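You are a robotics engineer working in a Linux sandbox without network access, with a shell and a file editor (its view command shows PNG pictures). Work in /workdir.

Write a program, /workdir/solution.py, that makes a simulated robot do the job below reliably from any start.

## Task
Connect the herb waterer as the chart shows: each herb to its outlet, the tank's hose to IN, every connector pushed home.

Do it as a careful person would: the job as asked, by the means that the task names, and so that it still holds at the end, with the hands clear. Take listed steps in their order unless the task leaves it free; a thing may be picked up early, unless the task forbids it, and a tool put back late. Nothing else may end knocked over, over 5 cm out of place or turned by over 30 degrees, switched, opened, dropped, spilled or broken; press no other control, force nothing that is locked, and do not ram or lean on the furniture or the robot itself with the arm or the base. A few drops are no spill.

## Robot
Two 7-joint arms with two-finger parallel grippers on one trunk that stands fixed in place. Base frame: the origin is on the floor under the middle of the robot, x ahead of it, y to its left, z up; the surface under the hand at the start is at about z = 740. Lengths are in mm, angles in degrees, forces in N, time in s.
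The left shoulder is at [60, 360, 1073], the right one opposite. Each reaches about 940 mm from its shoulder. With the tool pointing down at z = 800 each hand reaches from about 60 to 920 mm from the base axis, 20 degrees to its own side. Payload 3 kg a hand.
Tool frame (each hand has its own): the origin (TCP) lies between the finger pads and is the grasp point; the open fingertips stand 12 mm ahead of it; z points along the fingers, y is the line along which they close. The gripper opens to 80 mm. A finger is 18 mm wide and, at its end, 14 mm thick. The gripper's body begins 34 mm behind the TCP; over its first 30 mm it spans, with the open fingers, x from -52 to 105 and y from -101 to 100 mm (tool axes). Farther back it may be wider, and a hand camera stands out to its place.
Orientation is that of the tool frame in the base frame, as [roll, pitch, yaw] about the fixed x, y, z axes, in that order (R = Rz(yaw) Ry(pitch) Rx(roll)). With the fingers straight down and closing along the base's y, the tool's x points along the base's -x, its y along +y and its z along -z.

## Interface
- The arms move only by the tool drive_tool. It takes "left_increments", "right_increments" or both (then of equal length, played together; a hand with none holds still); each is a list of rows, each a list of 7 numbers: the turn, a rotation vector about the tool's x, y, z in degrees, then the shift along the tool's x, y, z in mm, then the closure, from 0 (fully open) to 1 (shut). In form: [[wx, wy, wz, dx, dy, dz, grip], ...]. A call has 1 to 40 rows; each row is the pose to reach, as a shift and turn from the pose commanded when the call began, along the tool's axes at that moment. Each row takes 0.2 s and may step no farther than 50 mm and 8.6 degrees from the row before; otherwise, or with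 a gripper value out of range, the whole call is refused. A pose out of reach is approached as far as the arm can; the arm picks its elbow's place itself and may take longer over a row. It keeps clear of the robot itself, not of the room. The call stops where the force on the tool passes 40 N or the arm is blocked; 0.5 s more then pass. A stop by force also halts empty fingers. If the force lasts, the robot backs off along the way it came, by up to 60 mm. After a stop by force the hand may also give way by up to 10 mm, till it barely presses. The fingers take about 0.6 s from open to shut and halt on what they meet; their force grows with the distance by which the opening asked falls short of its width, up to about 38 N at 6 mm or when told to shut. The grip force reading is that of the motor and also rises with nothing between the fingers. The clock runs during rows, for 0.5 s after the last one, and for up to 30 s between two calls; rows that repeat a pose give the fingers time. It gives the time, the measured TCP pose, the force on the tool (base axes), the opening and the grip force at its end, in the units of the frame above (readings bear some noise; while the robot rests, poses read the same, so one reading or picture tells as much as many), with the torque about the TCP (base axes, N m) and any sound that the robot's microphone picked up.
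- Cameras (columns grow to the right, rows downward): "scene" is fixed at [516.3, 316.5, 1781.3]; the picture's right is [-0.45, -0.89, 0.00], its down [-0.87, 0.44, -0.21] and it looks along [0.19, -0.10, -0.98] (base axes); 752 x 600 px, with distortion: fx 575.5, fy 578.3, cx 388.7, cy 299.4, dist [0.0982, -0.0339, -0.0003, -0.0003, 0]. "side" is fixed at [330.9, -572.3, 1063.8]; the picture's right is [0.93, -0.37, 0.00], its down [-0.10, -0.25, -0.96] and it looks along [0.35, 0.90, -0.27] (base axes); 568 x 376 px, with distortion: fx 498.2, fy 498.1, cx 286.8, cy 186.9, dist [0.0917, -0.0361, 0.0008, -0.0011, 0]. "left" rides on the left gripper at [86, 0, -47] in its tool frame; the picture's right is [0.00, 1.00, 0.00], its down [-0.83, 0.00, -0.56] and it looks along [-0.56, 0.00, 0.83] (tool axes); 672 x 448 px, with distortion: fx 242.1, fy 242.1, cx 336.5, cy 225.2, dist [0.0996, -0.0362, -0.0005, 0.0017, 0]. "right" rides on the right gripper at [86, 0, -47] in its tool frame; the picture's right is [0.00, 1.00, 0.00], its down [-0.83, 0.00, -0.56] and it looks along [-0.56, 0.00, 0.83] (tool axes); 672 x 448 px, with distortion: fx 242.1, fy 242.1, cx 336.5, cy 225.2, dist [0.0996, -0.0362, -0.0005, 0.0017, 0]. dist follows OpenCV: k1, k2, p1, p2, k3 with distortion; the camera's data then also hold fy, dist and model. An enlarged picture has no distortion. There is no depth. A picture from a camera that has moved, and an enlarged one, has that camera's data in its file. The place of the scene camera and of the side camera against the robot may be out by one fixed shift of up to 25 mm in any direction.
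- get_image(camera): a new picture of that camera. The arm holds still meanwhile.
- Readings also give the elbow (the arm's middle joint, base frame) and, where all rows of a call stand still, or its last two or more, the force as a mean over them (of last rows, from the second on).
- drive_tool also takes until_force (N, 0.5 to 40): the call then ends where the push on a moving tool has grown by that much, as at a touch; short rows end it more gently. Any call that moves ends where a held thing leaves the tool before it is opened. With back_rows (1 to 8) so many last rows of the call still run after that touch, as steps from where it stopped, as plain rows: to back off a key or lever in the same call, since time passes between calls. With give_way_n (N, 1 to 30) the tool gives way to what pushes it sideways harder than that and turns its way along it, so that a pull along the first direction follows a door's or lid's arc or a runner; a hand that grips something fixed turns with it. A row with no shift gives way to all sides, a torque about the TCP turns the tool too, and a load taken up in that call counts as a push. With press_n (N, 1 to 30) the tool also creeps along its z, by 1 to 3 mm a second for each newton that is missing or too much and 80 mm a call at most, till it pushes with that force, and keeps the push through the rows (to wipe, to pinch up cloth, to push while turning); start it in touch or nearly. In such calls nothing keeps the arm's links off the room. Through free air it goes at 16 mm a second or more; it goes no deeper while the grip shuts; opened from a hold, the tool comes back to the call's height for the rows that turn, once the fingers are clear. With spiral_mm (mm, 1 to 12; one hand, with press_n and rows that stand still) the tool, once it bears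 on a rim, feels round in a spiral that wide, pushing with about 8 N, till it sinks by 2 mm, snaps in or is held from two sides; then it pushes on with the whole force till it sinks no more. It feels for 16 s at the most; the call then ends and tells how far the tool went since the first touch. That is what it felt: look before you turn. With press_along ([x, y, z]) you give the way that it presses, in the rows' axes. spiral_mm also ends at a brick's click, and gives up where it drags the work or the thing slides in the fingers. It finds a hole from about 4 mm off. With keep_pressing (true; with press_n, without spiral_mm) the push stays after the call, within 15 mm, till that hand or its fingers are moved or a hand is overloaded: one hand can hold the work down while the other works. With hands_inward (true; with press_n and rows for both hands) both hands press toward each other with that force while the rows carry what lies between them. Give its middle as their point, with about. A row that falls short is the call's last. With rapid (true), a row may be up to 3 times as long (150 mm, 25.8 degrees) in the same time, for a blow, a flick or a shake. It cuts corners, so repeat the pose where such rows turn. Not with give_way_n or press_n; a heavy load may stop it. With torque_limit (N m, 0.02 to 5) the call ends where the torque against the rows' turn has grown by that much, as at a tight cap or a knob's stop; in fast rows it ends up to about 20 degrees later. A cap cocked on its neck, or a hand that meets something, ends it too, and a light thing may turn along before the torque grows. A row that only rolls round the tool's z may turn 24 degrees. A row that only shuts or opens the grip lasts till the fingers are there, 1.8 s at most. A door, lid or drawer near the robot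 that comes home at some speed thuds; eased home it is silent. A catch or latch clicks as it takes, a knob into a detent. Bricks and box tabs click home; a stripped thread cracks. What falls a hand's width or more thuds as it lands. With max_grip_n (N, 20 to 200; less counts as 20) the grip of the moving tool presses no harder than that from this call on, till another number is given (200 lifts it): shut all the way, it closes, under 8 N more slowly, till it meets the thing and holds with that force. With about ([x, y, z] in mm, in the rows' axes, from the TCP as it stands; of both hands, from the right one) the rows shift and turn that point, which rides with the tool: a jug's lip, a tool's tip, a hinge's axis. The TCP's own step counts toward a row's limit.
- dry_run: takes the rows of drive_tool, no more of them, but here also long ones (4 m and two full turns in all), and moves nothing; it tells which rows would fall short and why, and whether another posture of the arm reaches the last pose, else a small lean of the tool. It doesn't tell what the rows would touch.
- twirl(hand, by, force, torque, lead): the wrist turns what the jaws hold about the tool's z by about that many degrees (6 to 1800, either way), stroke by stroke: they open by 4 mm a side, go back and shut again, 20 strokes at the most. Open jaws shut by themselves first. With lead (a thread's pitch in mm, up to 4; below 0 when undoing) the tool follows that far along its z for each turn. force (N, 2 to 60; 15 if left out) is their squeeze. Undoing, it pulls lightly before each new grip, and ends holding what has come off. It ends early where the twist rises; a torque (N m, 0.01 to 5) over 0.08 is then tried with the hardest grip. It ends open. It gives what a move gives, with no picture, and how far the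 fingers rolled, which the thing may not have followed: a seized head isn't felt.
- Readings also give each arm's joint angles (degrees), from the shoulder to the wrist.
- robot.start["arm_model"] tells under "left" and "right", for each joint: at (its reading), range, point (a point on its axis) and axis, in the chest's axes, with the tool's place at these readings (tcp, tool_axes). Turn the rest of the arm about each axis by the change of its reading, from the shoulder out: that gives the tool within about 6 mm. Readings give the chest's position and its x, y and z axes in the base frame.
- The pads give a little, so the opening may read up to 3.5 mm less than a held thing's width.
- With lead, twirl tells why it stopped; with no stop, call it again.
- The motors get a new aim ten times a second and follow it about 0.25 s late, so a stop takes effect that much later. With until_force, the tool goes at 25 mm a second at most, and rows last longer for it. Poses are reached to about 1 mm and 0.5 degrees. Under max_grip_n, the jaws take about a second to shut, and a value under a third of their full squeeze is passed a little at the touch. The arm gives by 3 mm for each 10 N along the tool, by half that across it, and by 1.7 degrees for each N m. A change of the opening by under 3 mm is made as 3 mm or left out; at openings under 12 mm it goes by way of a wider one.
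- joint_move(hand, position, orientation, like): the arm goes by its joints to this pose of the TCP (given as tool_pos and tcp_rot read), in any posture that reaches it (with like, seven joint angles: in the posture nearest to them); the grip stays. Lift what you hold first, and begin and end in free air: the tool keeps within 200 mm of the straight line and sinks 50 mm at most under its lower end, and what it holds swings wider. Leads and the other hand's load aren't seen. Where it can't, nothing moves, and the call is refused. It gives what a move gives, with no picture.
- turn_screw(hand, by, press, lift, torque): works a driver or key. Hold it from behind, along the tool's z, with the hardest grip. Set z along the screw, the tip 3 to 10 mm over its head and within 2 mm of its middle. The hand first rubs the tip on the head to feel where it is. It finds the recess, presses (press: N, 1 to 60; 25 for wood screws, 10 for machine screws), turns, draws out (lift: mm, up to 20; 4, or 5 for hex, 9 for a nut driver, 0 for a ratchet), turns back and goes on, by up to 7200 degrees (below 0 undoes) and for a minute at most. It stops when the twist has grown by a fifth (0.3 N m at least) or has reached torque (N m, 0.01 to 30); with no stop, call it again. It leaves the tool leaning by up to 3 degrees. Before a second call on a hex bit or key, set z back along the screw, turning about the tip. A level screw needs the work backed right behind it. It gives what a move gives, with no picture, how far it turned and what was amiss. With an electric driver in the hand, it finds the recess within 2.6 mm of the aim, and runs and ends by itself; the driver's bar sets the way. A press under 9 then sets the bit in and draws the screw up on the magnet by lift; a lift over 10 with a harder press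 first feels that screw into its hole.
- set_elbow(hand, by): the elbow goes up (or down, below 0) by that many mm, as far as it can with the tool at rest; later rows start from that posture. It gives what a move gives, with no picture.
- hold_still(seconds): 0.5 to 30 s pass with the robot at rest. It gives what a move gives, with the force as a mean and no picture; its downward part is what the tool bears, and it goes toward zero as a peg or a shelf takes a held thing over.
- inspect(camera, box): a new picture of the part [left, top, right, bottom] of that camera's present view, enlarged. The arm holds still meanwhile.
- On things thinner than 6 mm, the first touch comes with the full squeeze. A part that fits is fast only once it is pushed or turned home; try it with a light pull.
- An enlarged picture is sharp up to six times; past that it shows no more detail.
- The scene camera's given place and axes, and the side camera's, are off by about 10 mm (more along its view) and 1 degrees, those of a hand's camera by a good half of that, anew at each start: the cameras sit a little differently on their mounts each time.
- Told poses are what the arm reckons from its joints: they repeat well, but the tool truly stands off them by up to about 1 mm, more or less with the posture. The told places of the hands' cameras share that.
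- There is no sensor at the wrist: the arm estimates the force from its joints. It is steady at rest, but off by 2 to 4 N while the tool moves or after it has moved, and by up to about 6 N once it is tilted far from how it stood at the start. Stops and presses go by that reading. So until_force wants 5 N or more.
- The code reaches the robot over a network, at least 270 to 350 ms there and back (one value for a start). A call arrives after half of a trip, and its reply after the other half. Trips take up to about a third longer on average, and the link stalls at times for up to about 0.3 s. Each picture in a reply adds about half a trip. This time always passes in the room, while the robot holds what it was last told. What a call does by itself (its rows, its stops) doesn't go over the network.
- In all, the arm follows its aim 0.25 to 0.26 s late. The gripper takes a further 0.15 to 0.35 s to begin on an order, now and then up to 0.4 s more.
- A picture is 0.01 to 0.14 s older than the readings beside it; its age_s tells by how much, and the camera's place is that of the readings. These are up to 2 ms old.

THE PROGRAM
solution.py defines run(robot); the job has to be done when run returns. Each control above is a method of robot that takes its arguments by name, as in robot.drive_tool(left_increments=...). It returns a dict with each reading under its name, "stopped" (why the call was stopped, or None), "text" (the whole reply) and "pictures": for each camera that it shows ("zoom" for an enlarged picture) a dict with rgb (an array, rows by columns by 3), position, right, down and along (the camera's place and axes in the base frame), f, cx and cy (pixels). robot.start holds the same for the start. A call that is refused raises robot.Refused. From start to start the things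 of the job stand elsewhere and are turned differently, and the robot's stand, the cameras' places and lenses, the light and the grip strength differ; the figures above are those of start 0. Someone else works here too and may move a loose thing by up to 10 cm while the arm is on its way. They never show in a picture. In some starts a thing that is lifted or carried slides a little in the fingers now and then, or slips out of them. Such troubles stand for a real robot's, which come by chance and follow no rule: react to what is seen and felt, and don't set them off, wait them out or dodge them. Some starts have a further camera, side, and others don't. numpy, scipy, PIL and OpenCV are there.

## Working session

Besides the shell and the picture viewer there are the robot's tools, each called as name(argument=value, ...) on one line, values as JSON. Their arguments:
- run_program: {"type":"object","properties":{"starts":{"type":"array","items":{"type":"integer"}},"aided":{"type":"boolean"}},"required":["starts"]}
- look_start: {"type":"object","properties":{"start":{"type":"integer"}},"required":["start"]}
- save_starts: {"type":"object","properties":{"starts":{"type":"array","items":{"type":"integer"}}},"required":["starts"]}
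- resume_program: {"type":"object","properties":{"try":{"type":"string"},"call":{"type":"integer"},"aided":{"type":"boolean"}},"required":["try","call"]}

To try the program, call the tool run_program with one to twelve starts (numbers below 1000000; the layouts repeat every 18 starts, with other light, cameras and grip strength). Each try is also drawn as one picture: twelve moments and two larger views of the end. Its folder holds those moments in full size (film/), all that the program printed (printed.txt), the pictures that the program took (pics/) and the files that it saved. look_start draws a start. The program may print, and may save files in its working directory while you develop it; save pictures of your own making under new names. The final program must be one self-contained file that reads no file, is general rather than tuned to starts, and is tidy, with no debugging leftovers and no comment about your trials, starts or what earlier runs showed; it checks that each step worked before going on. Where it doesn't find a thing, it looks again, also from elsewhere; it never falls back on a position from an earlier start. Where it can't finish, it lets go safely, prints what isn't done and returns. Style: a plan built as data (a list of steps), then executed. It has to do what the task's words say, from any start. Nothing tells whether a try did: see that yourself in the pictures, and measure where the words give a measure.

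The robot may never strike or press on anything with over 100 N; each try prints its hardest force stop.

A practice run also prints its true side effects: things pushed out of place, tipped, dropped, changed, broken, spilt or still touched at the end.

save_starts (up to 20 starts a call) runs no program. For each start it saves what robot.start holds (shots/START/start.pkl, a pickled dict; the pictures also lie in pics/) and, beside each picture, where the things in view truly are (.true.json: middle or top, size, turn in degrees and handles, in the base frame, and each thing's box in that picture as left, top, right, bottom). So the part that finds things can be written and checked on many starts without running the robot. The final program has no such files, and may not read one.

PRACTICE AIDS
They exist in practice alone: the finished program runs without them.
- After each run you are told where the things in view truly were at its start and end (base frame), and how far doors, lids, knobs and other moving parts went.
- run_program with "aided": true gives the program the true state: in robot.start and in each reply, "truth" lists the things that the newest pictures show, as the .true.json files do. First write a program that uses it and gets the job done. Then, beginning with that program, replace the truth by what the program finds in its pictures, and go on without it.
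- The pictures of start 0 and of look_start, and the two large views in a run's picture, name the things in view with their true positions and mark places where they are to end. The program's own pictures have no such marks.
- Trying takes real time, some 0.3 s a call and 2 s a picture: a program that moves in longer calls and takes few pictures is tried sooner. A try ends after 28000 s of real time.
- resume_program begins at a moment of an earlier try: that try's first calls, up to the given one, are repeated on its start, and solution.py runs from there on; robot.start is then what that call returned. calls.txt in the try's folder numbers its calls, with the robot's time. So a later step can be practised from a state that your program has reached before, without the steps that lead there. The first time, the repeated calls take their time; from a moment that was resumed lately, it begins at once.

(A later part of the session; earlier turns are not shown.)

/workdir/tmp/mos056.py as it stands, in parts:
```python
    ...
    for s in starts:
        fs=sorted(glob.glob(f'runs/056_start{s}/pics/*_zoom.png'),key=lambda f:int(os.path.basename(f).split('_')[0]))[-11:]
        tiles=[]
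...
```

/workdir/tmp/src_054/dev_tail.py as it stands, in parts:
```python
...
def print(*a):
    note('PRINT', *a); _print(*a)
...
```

View /workdir/tmp/final056_a.png

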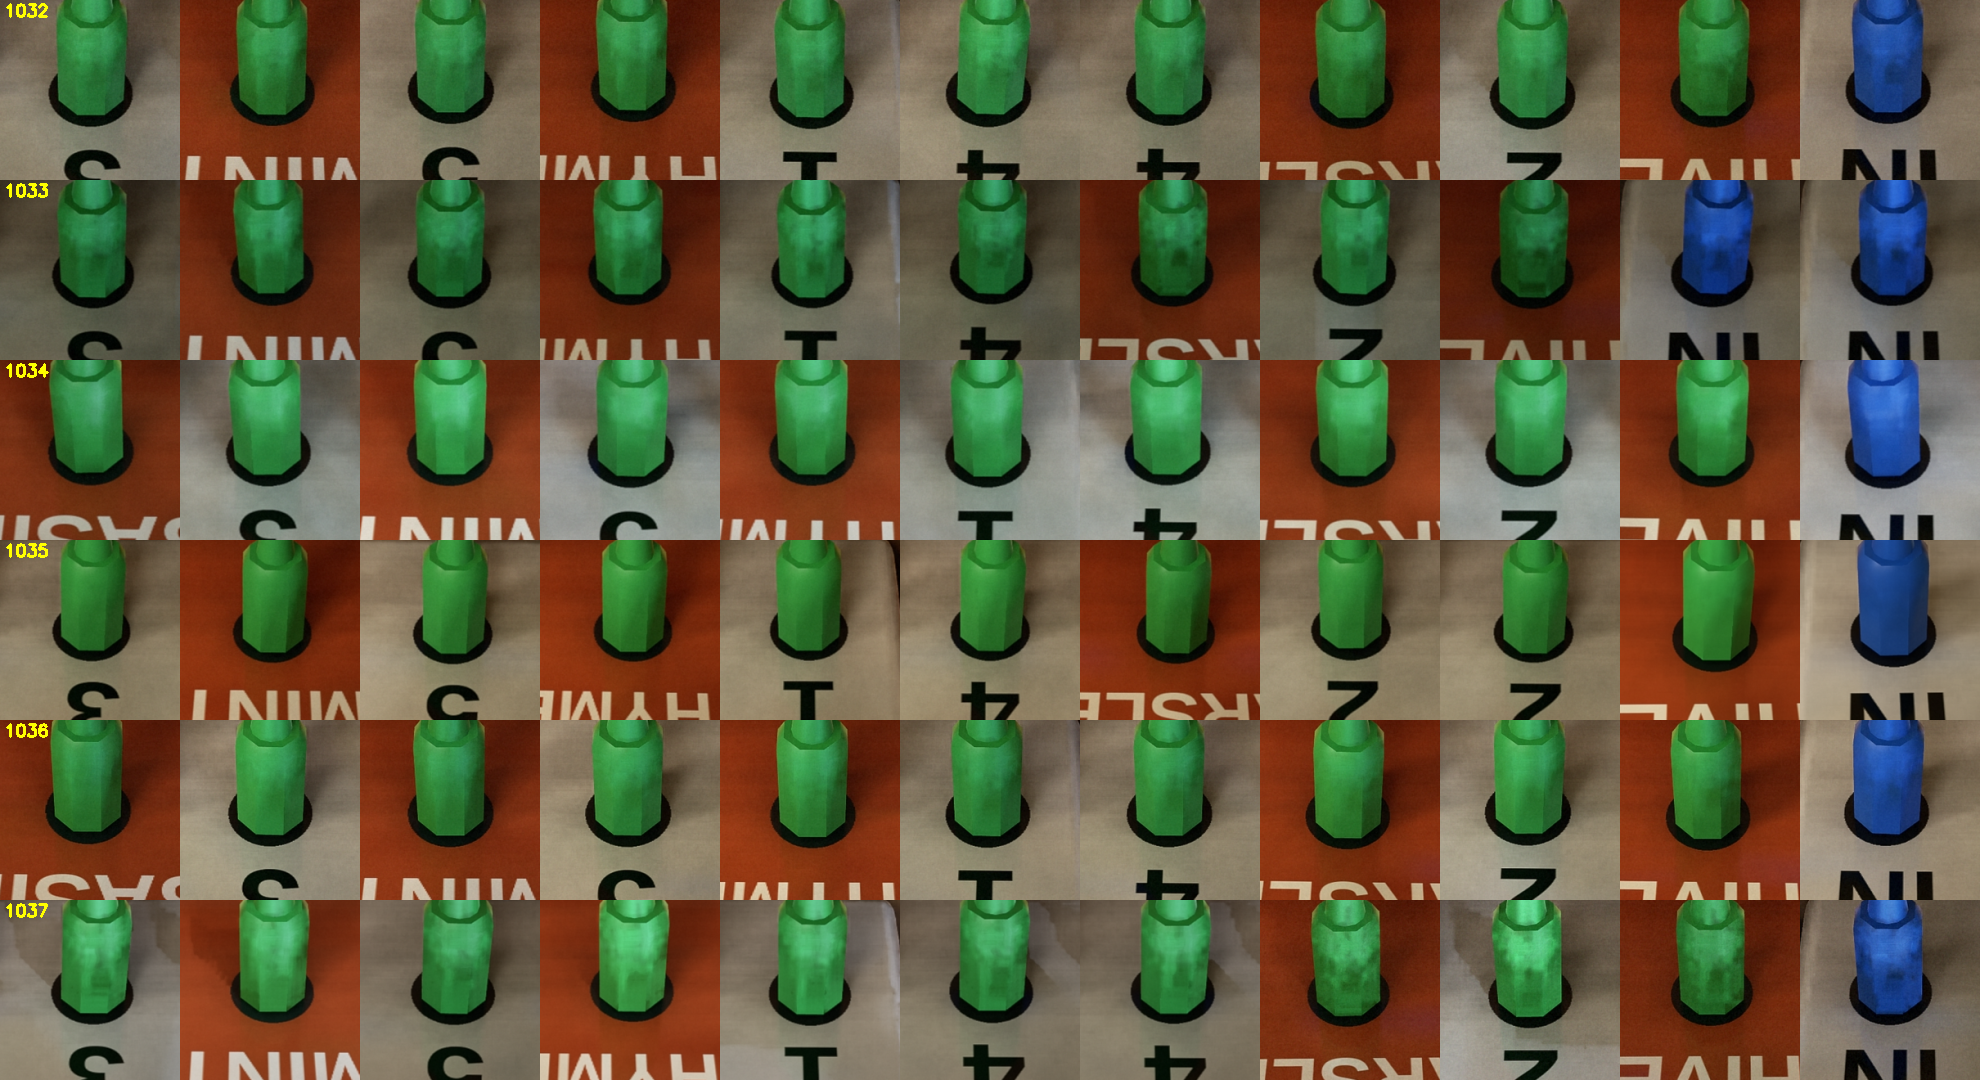

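View /workdir/tmp/final056_b.png

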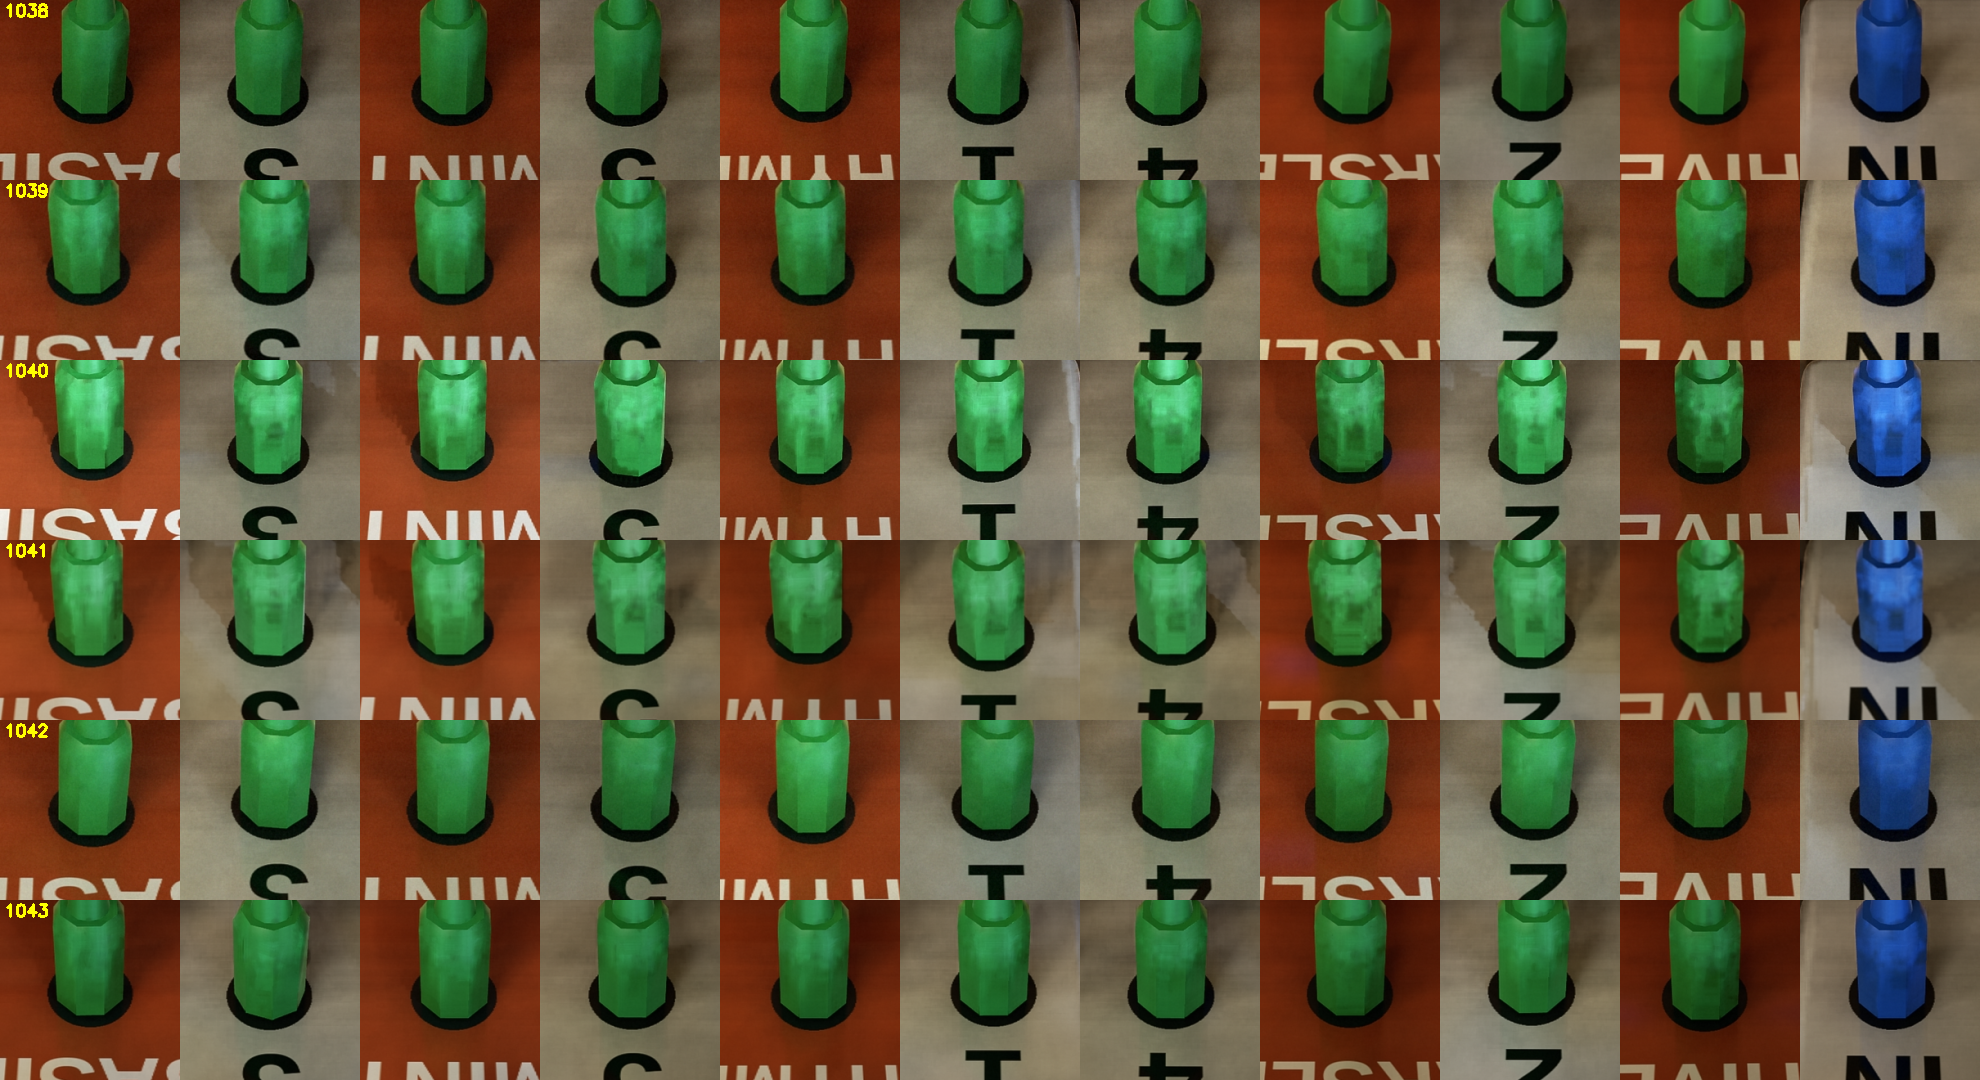

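```bash
cd /workdir && cat > tmp/mos056b.py <<'E'
import glob,os,cv2,numpy as np
t=[]
for s in (1032,1033,1035,1037):
    fs=sorted(glob.glob(f'runs/056_start{s}/pics/*_zoom.png'),key=lambda f:int(os.path.basename(f).split('_')[0]))
    print(s,[os.path.basename(f).split('_')[0] for f in fs[-12:]])
    im=cv2.imread(fs[-12]); h,w=im.shape[:2]
    c=im[max(0,h//2-150):h//2+150,max(0,w//2-150):w//2+150].copy()
    c=cv2.resize(c,(300,300)); cv2.putText(c,str(s),(4,18),0,.6,(0,255,255),2); t.append(c)
cv2.imwrite('tmp/final056_basil.png',np.hstack(t))
E
python3 tmp/mos056b.py; for s in 1032 1033 1035 1037; do echo "== $s"; tail -4 runs/056_start$s/printed.txt; done; echo; tail -32 runs/056_start1033/calls.txt | cut -c1-170
```

```text
1032 ['603', '607', '611', '615', '620', '622', '624', '633', '637', '641', '645', '649']
1033 ['577', '581', '585', '589', '593', '595', '597', '601', '606', '610', '614', '623']
1035 ['608', '612', '616', '620', '624', '626', '628', '633', '637', '646', '650', '654']
1037 ['559', '563', '567', '572', '576', '578', '580', '589', '593', '597', '602', '606']
== 1032
All connectors are home.
== 1033
pot 2 to outlet 5 (from the left): the tube is caught
All connectors are home.
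== 1035
pot 2 to outlet 5 (from the left): the right hand's opening of 0.0 mm shows a bad grip
pot 2 to outlet 5 (from the left): the fingers came down on something
All connectors are home.
== 1037
All connectors are home.

537 1114.9 s drive_tool
538 1115.3 s inspect
539 1117.3 s drive_tool
540 1117.7 s inspect
541 1120.0 s drive_tool
542 1120.3 s inspect
543 1123.7 s joint_move
544 1127.3 s joint_move
545 1128.8 s drive_tool
546 1129.1 s inspect
547 1133.0 s joint_move
548 1136.0 s joint_move
549 1137.5 s drive_tool
550 1137.9 s inspect
551 1141.2 s joint_move
552 1145.3 s joint_move
553 1146.8 s drive_tool
554 1147.2 s inspect
555 1151.7 s joint_move
556 1155.2 s joint_move
557 1156.6 s drive_tool
558 1157.0 s inspect
559 1159.2 s drive_tool
560 1161.7 s drive_tool
561 1163.6 s drive_tool
562 1165.0 s drive_tool
563 1170.5 s drive_tool
564 1172.5 s drive_tool
565 1174.4 s drive_tool
566 1176.5 s drive_tool
567 1176.8 s inspect
568 1180.4 s joint_move
```

```bash
cd /workdir && grep -nE "open\(|pickle|imwrite|imread|np\.load|np\.save|truth|note\(|TODO|debug|start ?[0-9]{2,}" solution.py | head; python3 -c "import ast;ast.parse(open('solution.py').read());print('parses')"; for d in runs/055_start10* runs/056_start10*; do cmp -s $d/solution.py solution.py || echo "differs $d"; done; echo compared; tail -130 solution.py
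```

```text
parses
compared
        earlier = [step for step in self.plan
                   if step not in steps and (step.is_plugged(self.worker) or not step.is_given_up)]
        choices = []
        for step, tube in product(steps, tubes):
            if step.colour == tube.ends[0].colour:
                hindrances = [self.hindrance(step, tube, each) for each in earlier]
                covered = sum((cover for cover, _ in hindrances), np.zeros(2))
                later, order = self.best(tuple(each for each in steps if each is not step),
                                         tuple(each for each in tubes if each is not tube))
                drawback = (self.beginning(step, tube)[0] + 15 * np.sum(covered + covered ** 2)
                            + sum(hook for _, hook in hindrances)
                            + sum(self.sweeps(step, tube, other) for other in tubes if other is not tube)
                            + 0.5 * len(tubes) * max(15 - tube.sureness, 0))
                choices.append((drawback + later, [(step, tube), *order]))
        return min(choices, key=lambda choice: choice[0], default=(0.0, []))


def pending(worker, plan):
    """The steps that are still to be worked on, any that is begun first."""
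    steps = [step for step in plan if not step.is_plugged(worker) and not step.is_given_up]
    return sorted(steps, key=lambda step: not set(step.sockets) & set(worker.plugged))


def next_move(worker, survey, plan):
    """The step to go on with, its connector and its socket."""
    steps = pending(worker, plan)
    for socket in set(steps[0].sockets) & set(worker.plugged):
        done = worker.plugged[socket]
        tube = worker.tube_of(done)
        if not tube or tube.other_end(done) not in survey.connectors:
            raise Trouble("the tube's other end is not in sight")
        return steps[0], tube.other_end(done), steps[0].other_socket(socket)
    hoses = [Tube((end, end), NO_PATH, first_stretch(survey, end)) for end in survey.connectors if end.colour == "blue"]
    outlook = Outlook(worker, survey, plan)
    _, order = outlook.best(tuple(steps), (*worker.loose_tubes(survey), *hoses))
    if not order:
        raise Trouble("no loose tube is in sight")
    return order[0][0], *outlook.beginning(*order[0])[1:]


def look_round(worker, plan, attempt):
    """Surveys the table; gives None instead if something had to be put right first."""
    survey = worker.survey([socket for step in plan if step.colour == "green" and not step.is_plugged(worker)
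                            for socket in step.sockets], attempt)
    return None if worker.push_tank_back(survey) or worker.push_box_back() or worker.haul_in(survey) else survey


def advance(worker, survey, step, connector, socket):
    """Plugs a connector in and sees that it is home, or else makes that possible and safe."""
    if step.colour == "green" and (worker.clear_edge(survey, connector, step.boots(worker))
                                   or worker.pull_out(connector, socket, survey)):
        return
    grip, tube = worker.direct_grip(connector, socket, survey), worker.tube_of(connector)
    if grip and tube and tube.sureness < SURE and step.other_socket(socket) in worker.plugged and step.doubts < DOUBTS:
        step.doubts += 1
        if worker.move_aside(connector, worker.any_grips(connector, survey), survey, socket, least=70.0):
            return
    if grip is None:
        worker.make_ready(connector, socket, survey)
        return
    home = worker.plug(grip, socket)
    if tube:
        tube.ends = tuple(home if end is connector else end for end in tube.ends)
    worker.seat(socket)


def recover(worker, step, trouble):
    """Counts a failure and frees the hand for the next attempt."""
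    print(f"{step.name}: {trouble}")
    step.failures += 1
    with suppress(Trouble):
        worker.let_go(worker.active)


def connect(worker, plan):
    """Works on the steps until they are plugged or given up."""
    while pending(worker, plan) and sum(step.failures for step in plan) < ALL_FAILURES:
        step = pending(worker, plan)[0]
        try:
            survey = look_round(worker, plan, step.failures)
            if survey:
                step, connector, socket = next_move(worker, survey, plan)
                advance(worker, survey, step, connector, socket)
        except TROUBLES as trouble:
            recover(worker, step, trouble)
        step.moves += 1
        if step.is_plugged(worker):
            ends = {worker.plugged[socket] for socket in step.sockets}
            worker.tubes = [tube for tube in worker.tubes if not ends & set(tube.ends)]
            for other in plan:
                other.give_new_chance()


def is_home(worker, step):
    """Checks a step's connectors, and pushes one again that has come loose."""
    try:
        for socket in step.sockets:
            if socket in worker.plugged:
                worker.seat(socket)
    except TROUBLES as trouble:
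        recover(worker, step, trouble)
        return False
    return step.is_plugged(worker)


def execute(worker, plan):
    """Makes the connections and then checks every one; gives the steps that are not done."""
    for _ in range(ROUNDS):
        connect(worker, plan)
        with suppress(*TROUBLES):
            worker.line_up()
        left_over = [step for step in plan if not is_home(worker, step)]
        if not left_over or sum(step.failures for step in plan) >= ALL_FAILURES:
            break
        plan = [replace(step, moves=0, failures=0) for step in plan]
    return left_over


def run(robot):
    worker = Worker(robot)
    try:
        worker.find_sockets()
        pairs, inlet = worker.read_chart()
        left_over = execute(worker, make_plan(pairs, inlet))
        print("Not done: " + "; ".join(step.name for step in left_over) if left_over else "All connectors are home.")
    except TROUBLES as trouble:
        print(f"Not done: {trouble}")
    for arm in worker.arms:
        with suppress(Trouble):
            worker.park(arm)
```

View /workdir/tmp/final056_basil.png

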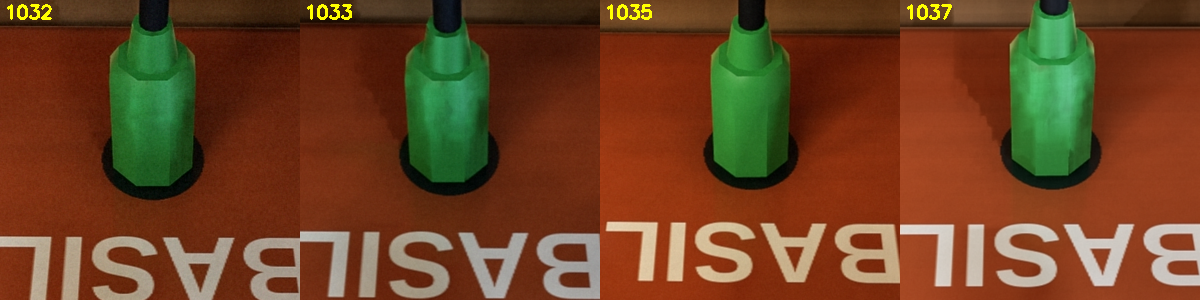

